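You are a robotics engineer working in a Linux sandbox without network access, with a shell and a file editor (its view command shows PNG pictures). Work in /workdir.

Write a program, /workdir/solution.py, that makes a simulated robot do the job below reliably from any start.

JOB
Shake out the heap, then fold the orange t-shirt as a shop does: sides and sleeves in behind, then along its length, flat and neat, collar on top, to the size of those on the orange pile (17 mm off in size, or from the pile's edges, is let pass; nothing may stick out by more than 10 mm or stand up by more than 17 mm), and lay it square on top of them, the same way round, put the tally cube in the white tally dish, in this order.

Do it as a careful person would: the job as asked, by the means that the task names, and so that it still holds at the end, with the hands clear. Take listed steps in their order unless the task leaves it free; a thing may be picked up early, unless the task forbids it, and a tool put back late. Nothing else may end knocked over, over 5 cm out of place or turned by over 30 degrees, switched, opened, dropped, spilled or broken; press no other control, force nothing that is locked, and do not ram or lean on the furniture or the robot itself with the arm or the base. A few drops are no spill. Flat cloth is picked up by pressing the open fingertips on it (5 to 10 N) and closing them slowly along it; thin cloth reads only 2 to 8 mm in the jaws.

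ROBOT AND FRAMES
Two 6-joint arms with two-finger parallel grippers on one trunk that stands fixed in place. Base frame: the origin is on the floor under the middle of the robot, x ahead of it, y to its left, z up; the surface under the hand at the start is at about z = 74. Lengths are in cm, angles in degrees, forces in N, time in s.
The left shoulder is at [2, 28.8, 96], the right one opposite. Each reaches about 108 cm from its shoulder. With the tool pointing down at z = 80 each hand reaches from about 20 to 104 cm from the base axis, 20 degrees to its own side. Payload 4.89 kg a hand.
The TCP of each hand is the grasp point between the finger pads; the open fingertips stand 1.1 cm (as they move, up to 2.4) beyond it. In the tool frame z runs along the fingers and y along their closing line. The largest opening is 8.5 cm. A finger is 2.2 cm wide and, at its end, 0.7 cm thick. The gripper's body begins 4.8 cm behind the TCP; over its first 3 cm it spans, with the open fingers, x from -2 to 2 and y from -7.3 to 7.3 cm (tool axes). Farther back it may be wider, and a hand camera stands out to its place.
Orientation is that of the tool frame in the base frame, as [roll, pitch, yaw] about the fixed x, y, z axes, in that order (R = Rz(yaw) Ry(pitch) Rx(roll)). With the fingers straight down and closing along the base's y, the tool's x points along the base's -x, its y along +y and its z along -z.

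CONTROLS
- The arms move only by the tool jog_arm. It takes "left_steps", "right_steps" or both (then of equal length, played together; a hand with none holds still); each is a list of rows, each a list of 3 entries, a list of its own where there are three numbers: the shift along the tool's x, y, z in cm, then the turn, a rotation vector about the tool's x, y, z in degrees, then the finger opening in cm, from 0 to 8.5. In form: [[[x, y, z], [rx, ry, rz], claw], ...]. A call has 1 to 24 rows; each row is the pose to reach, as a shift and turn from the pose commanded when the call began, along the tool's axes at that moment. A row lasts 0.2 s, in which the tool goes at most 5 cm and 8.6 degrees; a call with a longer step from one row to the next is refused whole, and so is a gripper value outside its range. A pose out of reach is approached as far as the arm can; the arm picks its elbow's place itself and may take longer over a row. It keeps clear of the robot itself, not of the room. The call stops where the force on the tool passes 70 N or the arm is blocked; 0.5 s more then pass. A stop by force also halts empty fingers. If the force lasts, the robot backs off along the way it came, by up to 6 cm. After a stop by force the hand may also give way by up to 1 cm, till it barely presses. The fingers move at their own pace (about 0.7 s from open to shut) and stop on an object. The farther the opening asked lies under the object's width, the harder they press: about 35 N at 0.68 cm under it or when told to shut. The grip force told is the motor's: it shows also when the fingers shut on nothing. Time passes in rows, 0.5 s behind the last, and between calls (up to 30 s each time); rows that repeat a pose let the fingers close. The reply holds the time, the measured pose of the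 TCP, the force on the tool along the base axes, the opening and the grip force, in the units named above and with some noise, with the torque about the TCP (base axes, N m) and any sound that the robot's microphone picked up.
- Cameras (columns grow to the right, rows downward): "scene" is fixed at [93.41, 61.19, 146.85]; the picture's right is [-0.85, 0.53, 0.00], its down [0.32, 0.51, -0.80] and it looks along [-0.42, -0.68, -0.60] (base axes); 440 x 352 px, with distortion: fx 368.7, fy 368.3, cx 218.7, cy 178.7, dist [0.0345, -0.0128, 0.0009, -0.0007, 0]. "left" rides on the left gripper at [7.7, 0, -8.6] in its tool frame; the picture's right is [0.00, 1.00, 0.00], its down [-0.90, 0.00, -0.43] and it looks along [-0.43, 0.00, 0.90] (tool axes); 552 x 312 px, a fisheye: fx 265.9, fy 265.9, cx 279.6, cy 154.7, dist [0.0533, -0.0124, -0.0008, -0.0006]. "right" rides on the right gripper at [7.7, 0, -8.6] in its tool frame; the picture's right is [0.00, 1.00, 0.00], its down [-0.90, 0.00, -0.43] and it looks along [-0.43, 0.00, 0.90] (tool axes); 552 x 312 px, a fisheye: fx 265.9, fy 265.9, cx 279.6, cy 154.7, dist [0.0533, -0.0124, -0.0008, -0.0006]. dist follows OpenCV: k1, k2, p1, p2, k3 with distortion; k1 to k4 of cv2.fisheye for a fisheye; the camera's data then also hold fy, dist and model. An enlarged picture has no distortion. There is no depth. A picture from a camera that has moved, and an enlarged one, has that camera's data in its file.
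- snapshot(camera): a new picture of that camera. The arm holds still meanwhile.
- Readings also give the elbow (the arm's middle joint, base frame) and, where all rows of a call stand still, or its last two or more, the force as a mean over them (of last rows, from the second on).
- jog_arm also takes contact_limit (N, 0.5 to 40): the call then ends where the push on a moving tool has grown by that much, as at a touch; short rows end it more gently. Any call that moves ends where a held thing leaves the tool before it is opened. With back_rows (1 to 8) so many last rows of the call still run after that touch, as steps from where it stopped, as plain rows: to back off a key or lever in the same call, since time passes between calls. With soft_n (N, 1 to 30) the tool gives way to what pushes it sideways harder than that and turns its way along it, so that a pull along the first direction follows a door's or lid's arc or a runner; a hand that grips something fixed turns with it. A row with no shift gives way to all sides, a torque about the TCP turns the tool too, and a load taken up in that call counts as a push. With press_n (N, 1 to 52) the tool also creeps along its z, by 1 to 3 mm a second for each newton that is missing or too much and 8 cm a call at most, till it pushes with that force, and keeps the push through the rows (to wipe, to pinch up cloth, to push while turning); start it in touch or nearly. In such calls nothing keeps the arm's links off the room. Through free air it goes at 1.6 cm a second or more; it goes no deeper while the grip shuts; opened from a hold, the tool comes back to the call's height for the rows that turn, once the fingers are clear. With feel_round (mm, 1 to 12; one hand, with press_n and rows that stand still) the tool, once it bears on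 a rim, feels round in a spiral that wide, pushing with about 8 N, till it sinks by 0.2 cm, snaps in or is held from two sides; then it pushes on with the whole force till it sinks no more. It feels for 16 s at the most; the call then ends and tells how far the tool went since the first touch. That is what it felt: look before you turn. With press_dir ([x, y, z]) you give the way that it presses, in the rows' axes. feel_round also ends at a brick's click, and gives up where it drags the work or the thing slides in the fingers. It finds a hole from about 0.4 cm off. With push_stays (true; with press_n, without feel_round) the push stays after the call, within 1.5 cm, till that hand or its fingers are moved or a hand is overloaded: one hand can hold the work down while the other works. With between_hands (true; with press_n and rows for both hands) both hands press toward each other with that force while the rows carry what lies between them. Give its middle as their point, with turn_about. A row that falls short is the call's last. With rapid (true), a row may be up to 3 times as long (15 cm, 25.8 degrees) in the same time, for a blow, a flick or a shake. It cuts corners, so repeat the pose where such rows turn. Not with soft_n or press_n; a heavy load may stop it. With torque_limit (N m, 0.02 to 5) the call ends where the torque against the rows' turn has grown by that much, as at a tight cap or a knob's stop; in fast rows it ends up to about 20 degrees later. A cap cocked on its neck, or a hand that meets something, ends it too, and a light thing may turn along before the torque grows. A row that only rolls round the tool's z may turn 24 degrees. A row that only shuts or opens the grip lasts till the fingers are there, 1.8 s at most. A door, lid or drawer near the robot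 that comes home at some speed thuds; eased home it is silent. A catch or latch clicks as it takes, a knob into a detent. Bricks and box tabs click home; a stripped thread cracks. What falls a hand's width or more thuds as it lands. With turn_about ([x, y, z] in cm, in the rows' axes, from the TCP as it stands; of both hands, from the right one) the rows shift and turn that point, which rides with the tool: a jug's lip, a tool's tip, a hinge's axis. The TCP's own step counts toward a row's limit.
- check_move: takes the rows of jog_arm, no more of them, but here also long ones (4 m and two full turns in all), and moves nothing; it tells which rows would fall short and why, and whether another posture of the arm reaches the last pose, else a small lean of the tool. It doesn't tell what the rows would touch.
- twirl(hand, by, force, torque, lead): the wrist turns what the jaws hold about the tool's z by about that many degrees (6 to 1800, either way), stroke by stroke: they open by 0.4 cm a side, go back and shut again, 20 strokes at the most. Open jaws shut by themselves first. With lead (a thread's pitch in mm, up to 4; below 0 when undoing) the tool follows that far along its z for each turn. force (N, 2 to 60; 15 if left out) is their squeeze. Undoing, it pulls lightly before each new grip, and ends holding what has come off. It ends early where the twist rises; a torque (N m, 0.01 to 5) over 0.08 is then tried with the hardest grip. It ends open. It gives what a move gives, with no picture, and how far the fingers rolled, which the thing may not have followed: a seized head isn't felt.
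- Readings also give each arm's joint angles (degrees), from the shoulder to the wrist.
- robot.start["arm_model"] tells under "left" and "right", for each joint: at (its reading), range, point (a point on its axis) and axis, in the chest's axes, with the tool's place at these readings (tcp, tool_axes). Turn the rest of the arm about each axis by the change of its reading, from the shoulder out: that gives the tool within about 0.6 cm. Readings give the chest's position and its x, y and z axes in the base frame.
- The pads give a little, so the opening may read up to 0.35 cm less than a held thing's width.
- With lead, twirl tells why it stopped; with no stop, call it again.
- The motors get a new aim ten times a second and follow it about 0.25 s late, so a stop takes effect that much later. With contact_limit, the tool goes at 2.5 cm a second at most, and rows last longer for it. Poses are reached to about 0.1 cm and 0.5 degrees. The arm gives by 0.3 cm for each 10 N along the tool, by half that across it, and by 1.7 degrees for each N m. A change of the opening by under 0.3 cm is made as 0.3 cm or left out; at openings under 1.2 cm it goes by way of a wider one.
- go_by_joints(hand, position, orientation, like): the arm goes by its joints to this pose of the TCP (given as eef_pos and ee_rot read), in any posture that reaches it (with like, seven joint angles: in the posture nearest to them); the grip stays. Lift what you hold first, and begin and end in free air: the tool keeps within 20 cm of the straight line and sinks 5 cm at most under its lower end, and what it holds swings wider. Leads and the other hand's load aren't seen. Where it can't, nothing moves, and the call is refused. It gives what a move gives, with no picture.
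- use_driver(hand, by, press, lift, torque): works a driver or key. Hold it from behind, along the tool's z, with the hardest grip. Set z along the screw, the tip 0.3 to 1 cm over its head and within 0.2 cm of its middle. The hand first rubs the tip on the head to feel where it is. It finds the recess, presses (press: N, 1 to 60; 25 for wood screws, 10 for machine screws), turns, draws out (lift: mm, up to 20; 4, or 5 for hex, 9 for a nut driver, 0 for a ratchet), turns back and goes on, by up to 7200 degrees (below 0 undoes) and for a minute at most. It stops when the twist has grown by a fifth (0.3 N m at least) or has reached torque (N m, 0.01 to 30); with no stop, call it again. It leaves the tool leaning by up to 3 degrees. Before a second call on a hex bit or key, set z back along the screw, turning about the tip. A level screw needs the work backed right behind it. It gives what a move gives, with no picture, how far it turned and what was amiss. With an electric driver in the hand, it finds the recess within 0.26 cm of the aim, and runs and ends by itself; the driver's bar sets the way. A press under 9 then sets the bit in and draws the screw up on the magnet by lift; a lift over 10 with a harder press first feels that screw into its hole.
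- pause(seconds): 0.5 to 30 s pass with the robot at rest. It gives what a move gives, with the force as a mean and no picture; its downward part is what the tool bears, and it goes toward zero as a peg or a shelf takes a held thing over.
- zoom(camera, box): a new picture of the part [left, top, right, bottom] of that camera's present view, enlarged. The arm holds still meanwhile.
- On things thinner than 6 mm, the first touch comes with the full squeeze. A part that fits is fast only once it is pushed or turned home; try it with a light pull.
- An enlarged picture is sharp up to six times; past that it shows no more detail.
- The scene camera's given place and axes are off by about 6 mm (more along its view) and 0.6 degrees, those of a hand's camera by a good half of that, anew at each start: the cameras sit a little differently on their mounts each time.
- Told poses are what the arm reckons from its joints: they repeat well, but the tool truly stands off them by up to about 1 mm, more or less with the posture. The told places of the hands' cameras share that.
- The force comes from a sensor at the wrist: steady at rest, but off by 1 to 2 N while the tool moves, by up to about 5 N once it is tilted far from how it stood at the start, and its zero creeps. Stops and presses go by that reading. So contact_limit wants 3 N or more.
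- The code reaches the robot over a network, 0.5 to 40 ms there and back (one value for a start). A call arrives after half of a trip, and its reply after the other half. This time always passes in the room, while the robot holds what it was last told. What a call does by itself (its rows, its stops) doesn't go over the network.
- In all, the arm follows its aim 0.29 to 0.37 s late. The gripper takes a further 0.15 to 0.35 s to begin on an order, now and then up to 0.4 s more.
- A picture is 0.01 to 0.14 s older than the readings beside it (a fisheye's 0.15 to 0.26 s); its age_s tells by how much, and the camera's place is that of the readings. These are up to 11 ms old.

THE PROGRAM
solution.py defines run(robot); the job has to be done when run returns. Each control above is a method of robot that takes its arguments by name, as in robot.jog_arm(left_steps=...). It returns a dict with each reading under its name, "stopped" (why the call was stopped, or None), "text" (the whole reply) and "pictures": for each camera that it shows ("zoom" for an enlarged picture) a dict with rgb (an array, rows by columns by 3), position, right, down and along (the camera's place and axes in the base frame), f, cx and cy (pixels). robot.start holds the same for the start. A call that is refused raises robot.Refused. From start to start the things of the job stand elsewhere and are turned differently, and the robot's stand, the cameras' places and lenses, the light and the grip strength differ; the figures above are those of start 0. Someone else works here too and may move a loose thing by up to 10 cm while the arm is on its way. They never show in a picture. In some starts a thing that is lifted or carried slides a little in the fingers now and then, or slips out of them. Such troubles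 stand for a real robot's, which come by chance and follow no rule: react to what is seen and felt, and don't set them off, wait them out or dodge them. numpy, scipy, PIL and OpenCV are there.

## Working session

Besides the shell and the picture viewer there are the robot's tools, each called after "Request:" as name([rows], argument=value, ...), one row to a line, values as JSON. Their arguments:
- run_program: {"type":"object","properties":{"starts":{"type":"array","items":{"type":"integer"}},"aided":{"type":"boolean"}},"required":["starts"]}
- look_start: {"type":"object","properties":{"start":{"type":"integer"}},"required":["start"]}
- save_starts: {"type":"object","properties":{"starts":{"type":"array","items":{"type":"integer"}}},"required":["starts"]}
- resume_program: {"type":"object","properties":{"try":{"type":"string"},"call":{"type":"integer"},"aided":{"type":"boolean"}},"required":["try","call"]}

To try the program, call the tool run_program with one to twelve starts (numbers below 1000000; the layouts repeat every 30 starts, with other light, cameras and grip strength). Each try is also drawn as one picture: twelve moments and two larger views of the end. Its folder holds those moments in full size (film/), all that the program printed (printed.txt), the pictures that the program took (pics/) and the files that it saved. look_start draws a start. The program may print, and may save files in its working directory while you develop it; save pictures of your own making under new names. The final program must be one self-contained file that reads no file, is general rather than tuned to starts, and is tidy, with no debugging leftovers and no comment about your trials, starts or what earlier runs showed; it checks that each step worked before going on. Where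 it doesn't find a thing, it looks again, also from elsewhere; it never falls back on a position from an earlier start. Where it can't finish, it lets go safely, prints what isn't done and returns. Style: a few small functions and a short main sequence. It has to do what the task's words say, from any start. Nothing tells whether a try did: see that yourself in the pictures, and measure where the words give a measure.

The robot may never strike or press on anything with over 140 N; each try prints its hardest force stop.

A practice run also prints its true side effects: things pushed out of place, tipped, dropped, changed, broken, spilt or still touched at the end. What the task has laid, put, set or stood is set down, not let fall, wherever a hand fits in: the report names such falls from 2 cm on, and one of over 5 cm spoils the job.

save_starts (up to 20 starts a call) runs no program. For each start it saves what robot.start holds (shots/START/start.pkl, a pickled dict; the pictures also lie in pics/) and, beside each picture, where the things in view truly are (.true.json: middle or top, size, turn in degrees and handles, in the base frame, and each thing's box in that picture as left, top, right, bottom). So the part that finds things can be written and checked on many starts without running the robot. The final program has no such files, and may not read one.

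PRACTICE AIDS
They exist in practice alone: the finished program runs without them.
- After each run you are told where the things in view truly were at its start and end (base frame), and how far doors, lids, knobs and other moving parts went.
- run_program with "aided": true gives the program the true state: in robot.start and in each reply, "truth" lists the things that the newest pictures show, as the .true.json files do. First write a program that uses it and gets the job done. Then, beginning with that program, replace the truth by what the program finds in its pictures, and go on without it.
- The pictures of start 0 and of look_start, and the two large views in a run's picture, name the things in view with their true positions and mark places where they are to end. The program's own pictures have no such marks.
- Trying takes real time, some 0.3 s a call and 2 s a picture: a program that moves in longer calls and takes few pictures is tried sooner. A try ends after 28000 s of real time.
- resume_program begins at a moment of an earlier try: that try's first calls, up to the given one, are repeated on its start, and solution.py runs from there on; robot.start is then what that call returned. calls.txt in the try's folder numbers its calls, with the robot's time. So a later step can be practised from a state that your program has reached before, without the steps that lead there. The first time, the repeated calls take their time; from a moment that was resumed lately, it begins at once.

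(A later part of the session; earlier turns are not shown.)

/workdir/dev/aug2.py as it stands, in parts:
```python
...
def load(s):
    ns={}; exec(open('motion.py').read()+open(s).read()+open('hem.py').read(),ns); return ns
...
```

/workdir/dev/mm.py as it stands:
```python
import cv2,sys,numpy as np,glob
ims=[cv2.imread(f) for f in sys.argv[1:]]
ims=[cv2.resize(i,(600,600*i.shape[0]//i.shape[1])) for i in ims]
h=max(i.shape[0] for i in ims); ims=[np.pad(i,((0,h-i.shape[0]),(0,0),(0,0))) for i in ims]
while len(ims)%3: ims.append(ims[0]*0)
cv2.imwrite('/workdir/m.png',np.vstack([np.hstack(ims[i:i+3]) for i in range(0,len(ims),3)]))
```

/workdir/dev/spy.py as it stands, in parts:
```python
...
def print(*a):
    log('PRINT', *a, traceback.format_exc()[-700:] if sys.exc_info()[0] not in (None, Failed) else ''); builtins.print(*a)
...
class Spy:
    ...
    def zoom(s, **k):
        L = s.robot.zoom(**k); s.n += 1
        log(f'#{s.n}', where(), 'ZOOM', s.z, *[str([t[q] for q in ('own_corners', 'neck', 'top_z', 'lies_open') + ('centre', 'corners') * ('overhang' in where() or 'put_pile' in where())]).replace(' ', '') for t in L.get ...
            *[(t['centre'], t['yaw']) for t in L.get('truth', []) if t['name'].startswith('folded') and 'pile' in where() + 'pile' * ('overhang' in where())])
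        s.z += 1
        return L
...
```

View /workdir/m.png

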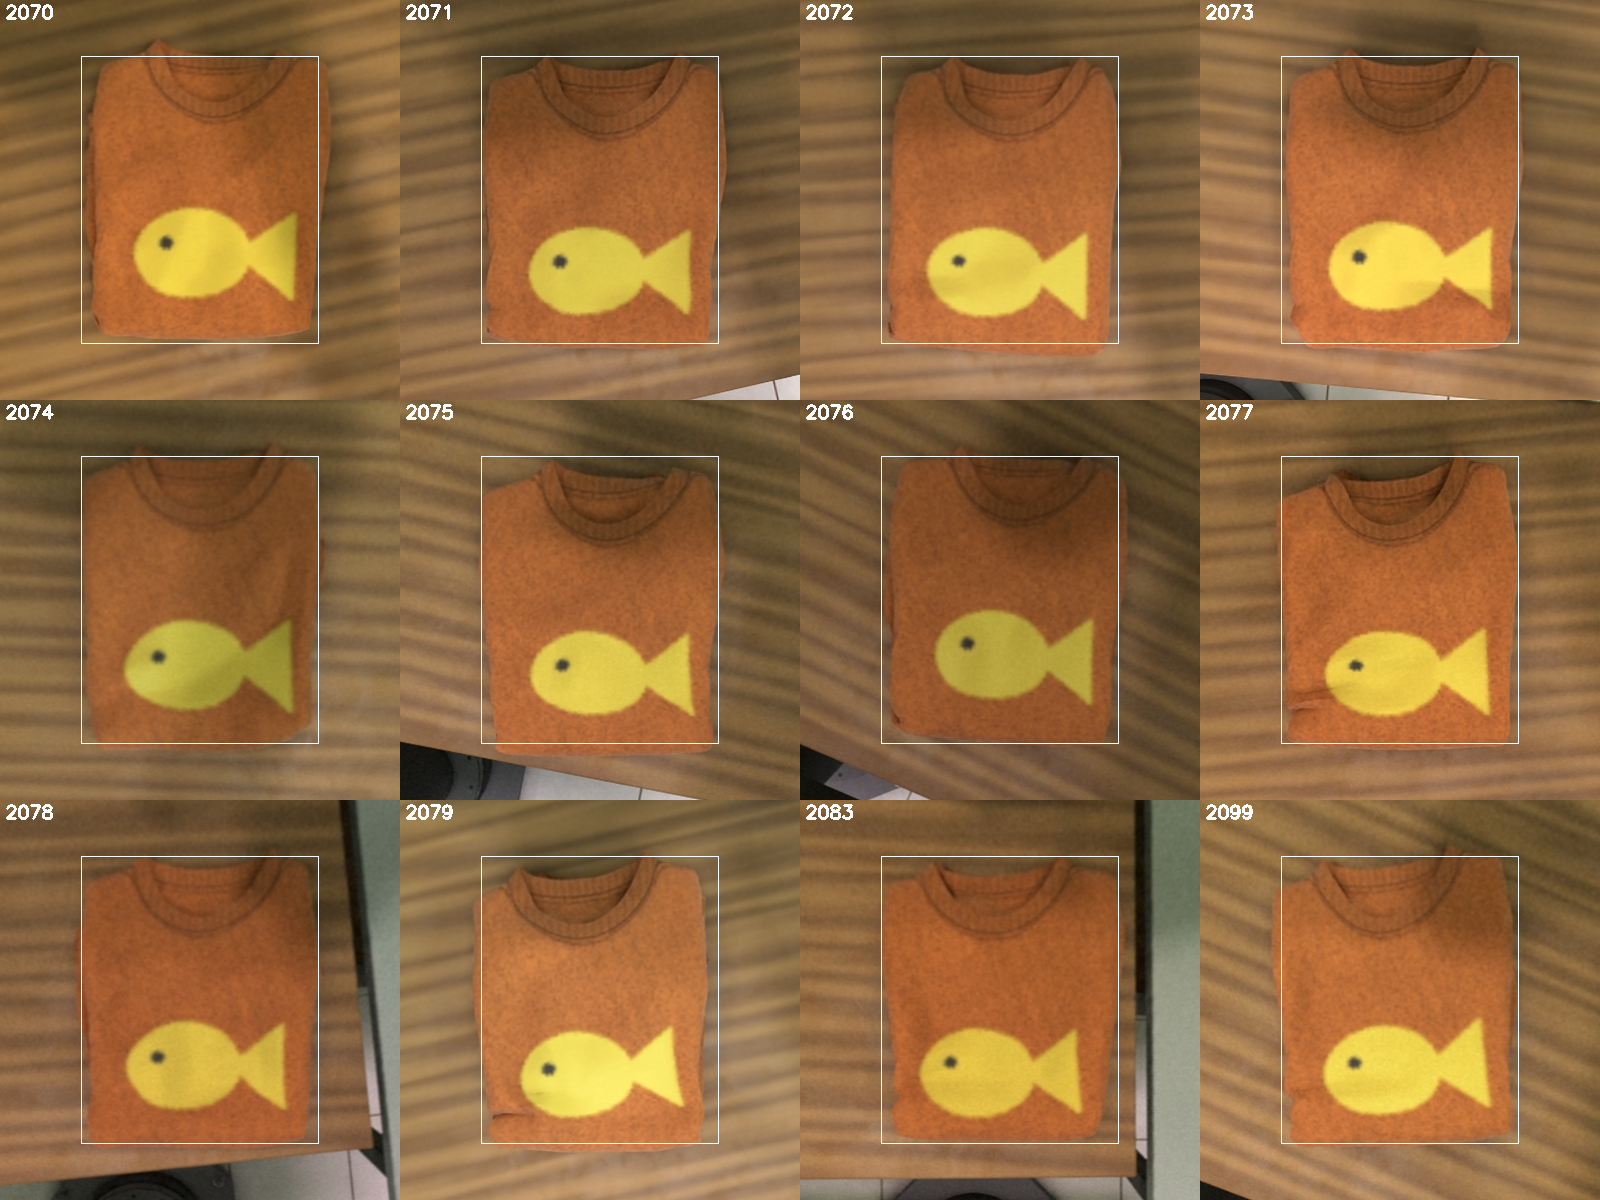

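View /workdir/m1.png

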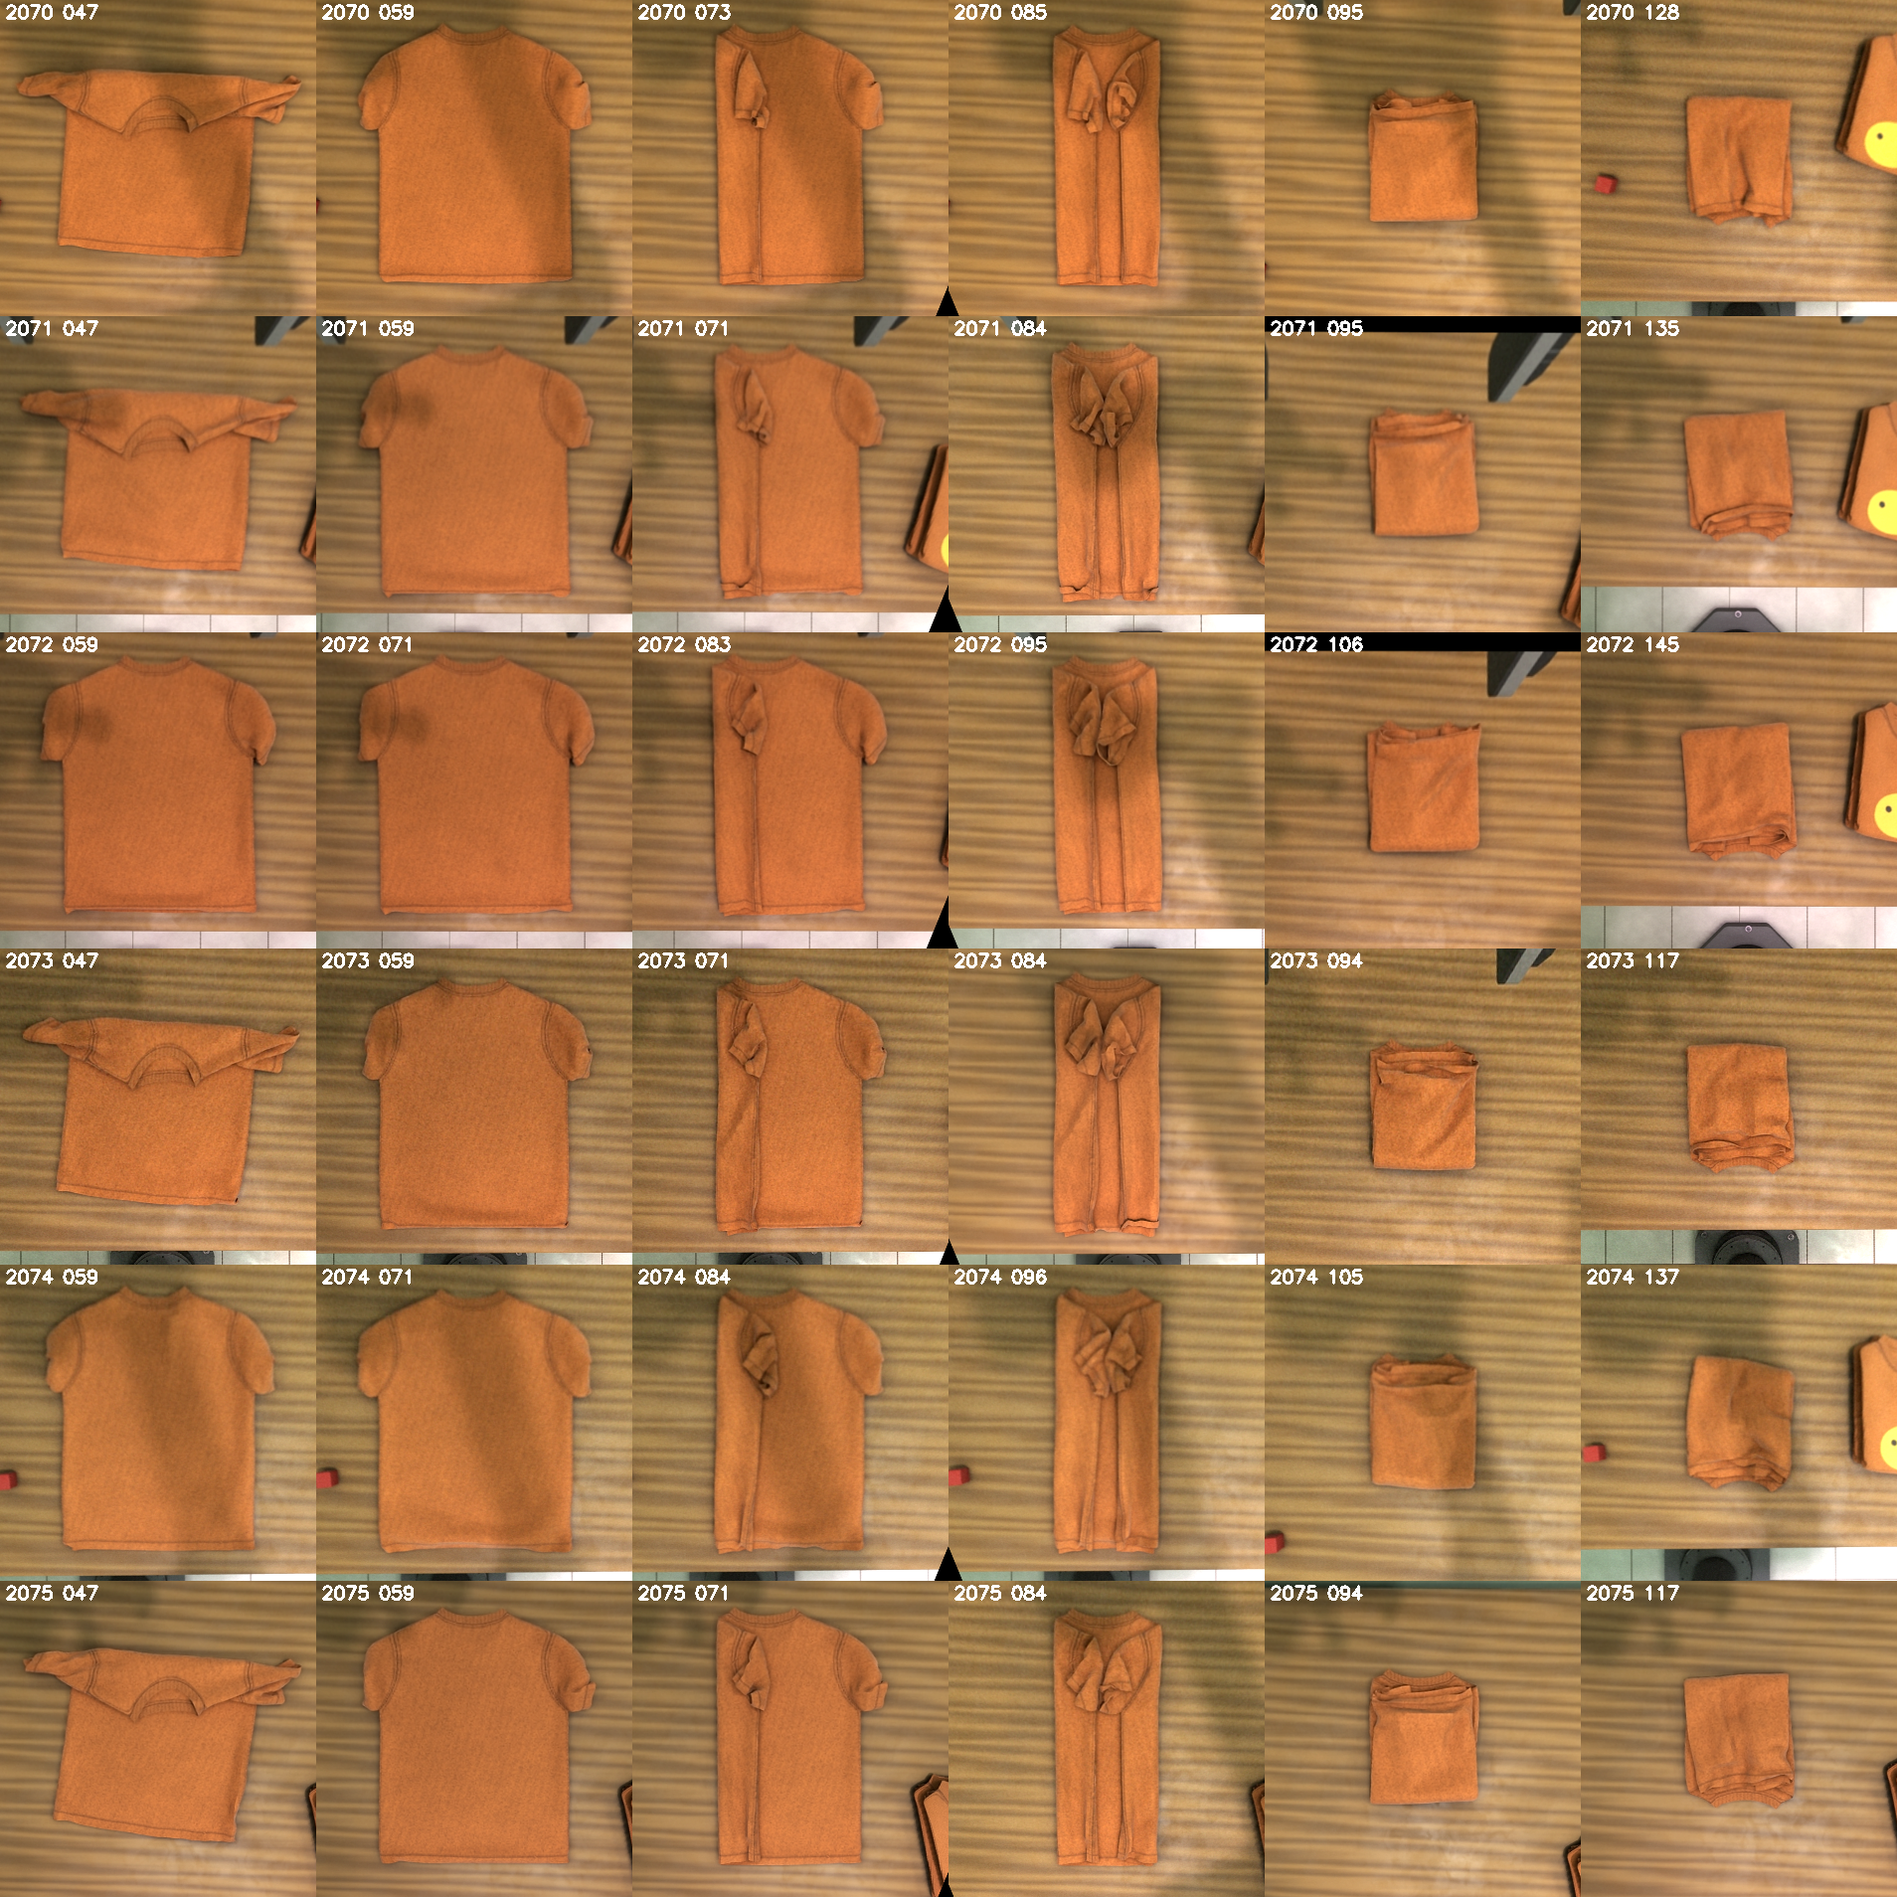

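View /workdir/m2.png

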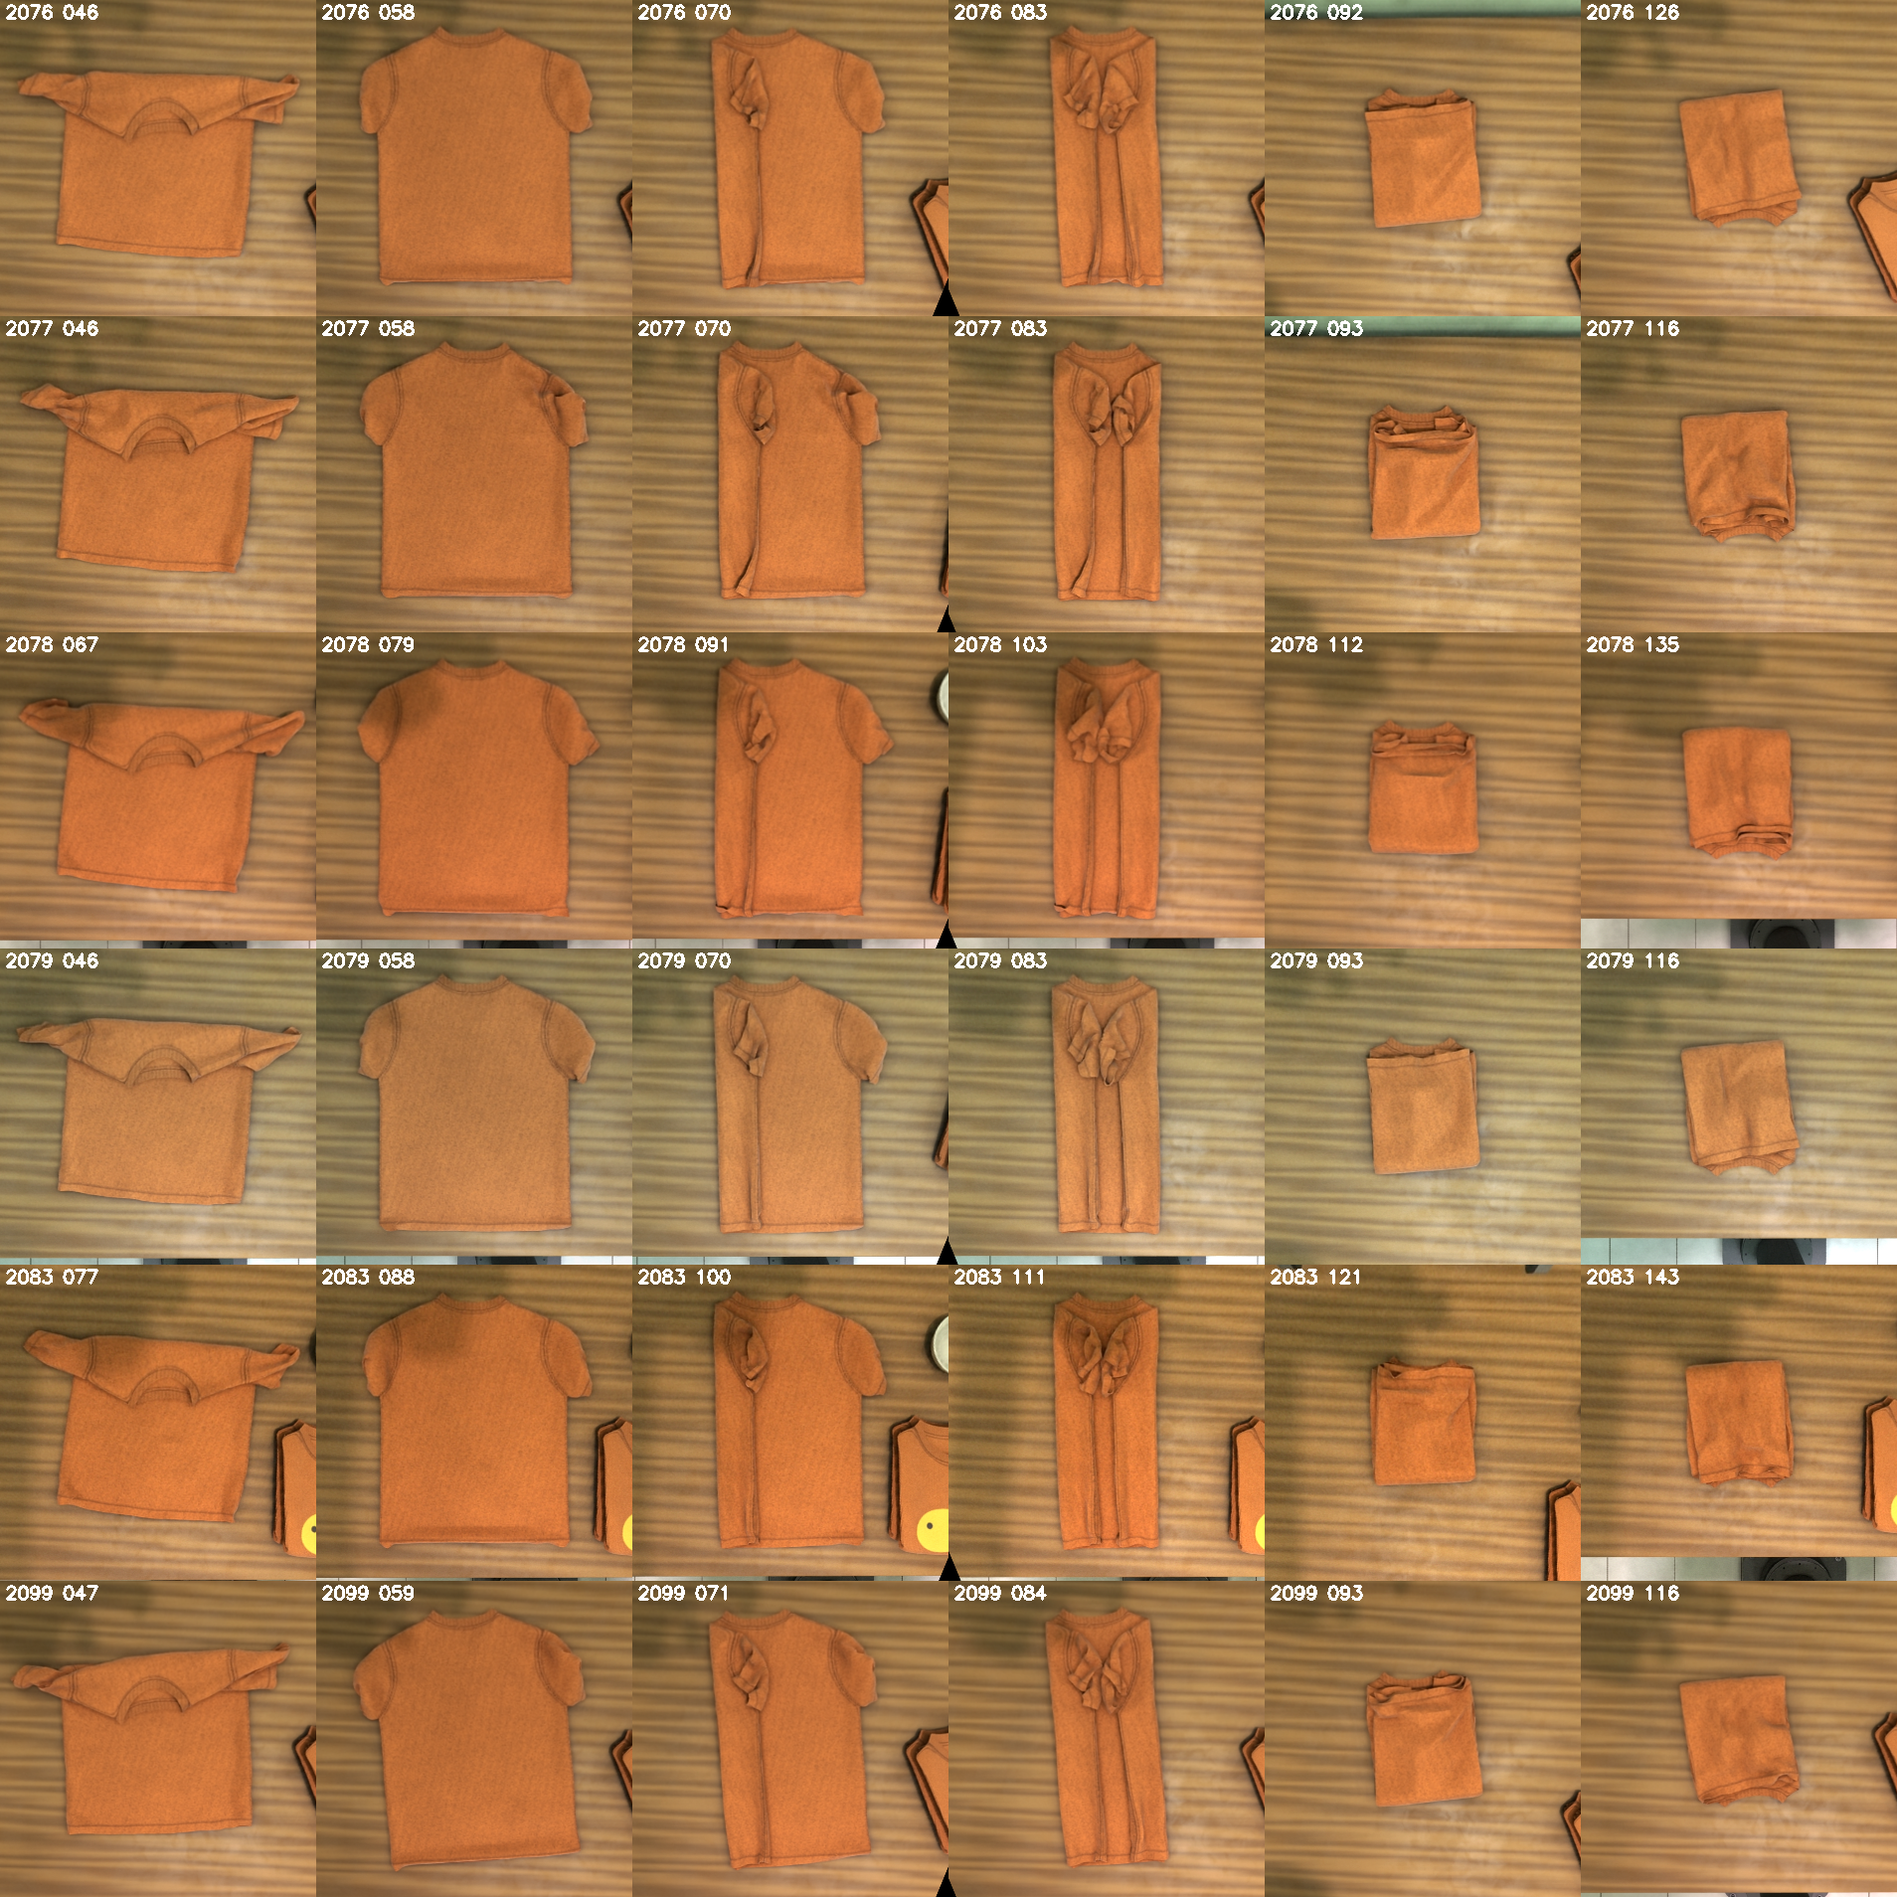

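```bash
cd /workdir/dev; cmp ../solution.py final_v7.py && cmp ../solution.py ../runs/062_start2070/solution.py && echo "tested file"; grep -nE "open\(|import |truth|Spy|log\(|start [0-9]|TODO" ../solution.py; wc -l ../solution.py; python3 - <<'E'
import glob,json
for r in ('059','062'):
  for d in sorted(glob.glob(f'/workdir/runs/{r}_start*')):
    out=[]
    for f in sorted(glob.glob(d+'/pics/*zoom.json')):
        j=json.load(open(f)); p=j.get('position') or j.get('camera',{}).get('position')
        if p and p[2]<74+28.5: out.append((round(p[0]),round(p[1])))
    print(d[-13:],out)
E
```

```text
tested file
6:from collections import namedtuple
8:import numpy as np
9:import cv2
10:from scipy import ndimage, optimize
11:from scipy.spatial.transform import Rotation
194:        r, g, b = np.log(np.moveaxis(cv2.GaussianBlur(picture['rgb'].astype(np.float32), (0, 0), 1.0) + 4, -1, 0))
202:        red_clips, green_clips = red + light > np.log(256), light > np.log(248)
999 ../solution.py
059_start2058 [(39, 30), (46, 6), (36, 40), (43, 1), (43, 1), (42, -4), (63, -47)]
059_start2059 [(57, -1), (61, -26), (51, 18), (72, -80)]
059_start2060 [(76, 25), (79, 2), (70, 37), (66, 0), (86, -49)]
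059_start2061 [(60, 29), (66, 6), (69, 41), (62, 4), (86, -49)]
059_start2062 [(59, 14), (59, -11), (58, 21), (81, -69)]
059_start2063 [(59, 24), (73, 4), (59, 38), (58, 3), (86, -48)]
059_start2064 [(62, 0), (64, -25), (61, 20), (78, -76)]
059_start2065 [(58, 48), (63, 25), (56, 60), (53, 17), (81, -23)]
059_start2066 [(25, -19), (43, -36), (34, 0), (63, -93)]
059_start2067 [(56, 18), (69, -3), (66, 35), (62, 1), (84, -62)]
059_start2068 [(40, 35), (51, 14), (42, 50), (48, 15), (66, -48)]
059_start2069 [(56, 37), (54, 13), (49, 53), (48, 15), (67, -44)]
062_start2070 [(47, 8), (57, -15), (59, 24), (78, -71)]
062_start2071 [(80, 22), (81, -2), (71, 38), (66, 2), (86, -48)]
062_start2072 [(64, 20), (69, -4), (70, 40), (66, 0), (86, -48)]
062_start2073 [(53, 24), (62, 1), (62, 40), (59, 14), (58, 23), (85, -54)]
062_start2074 [(58, -5), (59, -29), (55, 14), (78, -79)]
062_start2075 [(34, 19), (47, -1), (45, 41), (50, 4), (72, -48)]
062_start2076 [(34, 23), (43, 0), (34, 43), (42, 7), (59, -50)]
062_start2077 [(50, 34), (50, 10), (40, 50), (47, 14), (66, -46)]
062_start2078 [(58, 39), (77, 14), (54, 71), (53, 23), (80, -15)]
062_start2079 [(53, 29), (57, 5), (53, 50), (48, 15), (76, -47)]
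062_start2083 [(61, 53), (70, 21), (65, 88), (59, -8), (80, -10)]
062_start2099 [(56, 38), (54, 13), (49, 52), (47, 15), (67, -44)]
```

```bash
cd /workdir/dev; tail -36 ../runs/062_start2073/calls.txt | tr '\n' ';'; echo; tail -32 ../runs/062_start2075/calls.txt | tr '\n' ';'; python3 mm.py $(ls ../runs/062_start2073/pics/*zoom.png | tail -7 | head -6)
```

```text
107 229.9 s jog_arm;108 232.2 s jog_arm;109 234.7 s jog_arm;110 236.9 s jog_arm;111 239.2 s jog_arm;112 241.5 s jog_arm;113 242.6 s jog_arm;114 245.2 s jog_arm;115 245.2 s zoom;116 248.6 s jog_arm;117 248.6 s zoom;118 254.2 s jog_arm;119 254.2 s zoom;120 256.4 s jog_arm;121 258.7 s jog_arm;122 260.8 s jog_arm;123 263.6 s jog_arm;124 268.5 s jog_arm;125 268.5 s zoom;126 273.8 s jog_arm;127 273.8 s zoom;128 275.9 s jog_arm;129 275.9 s zoom;130 281.5 s jog_arm;131 283.9 s jog_arm;132 285.7 s jog_arm;133 291.4 s jog_arm;134 293.4 s jog_arm;135 295.9 s jog_arm;136 297.4 s jog_arm;137 298.7 s jog_arm;138 304.2 s jog_arm;139 304.2 s zoom;140 306.0 s jog_arm;141 306.0 s zoom;142 307.1 s jog_arm;
111 232.2 s jog_arm;112 234.4 s jog_arm;113 235.4 s jog_arm;114 237.9 s jog_arm;115 237.9 s zoom;116 241.0 s jog_arm;117 241.0 s zoom;118 246.0 s jog_arm;119 246.0 s zoom;120 248.6 s jog_arm;121 250.8 s jog_arm;122 252.9 s jog_arm;123 256.7 s jog_arm;124 259.4 s jog_arm;125 260.8 s jog_arm;126 262.0 s jog_arm;127 267.1 s jog_arm;128 267.1 s zoom;129 271.6 s jog_arm;130 271.6 s zoom;131 276.9 s jog_arm;132 279.2 s jog_arm;133 281.2 s jog_arm;134 286.4 s jog_arm;135 288.9 s jog_arm;136 290.3 s jog_arm;137 291.5 s jog_arm;138 295.1 s jog_arm;139 295.1 s zoom;140 296.8 s jog_arm;141 296.8 s zoom;142 297.9 s jog_arm;
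```

View /workdir/m.png

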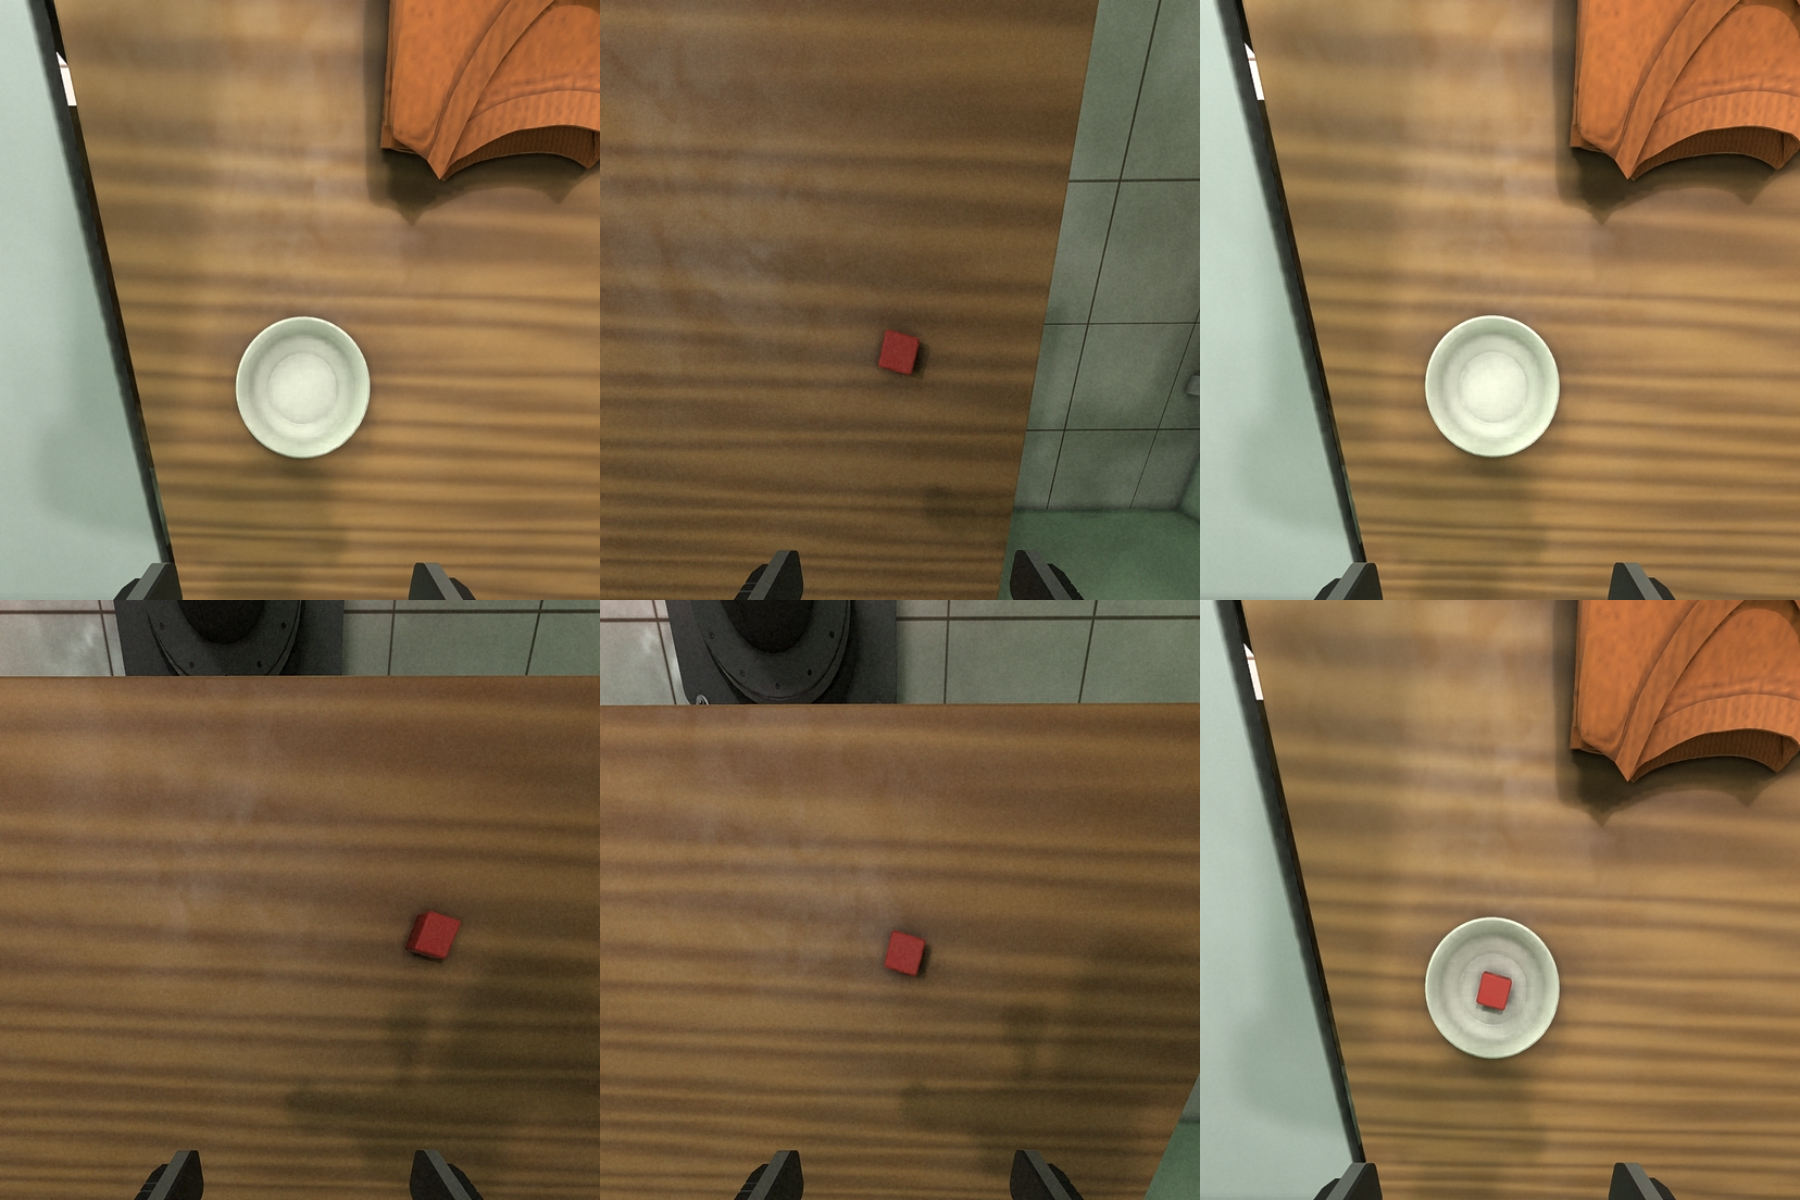

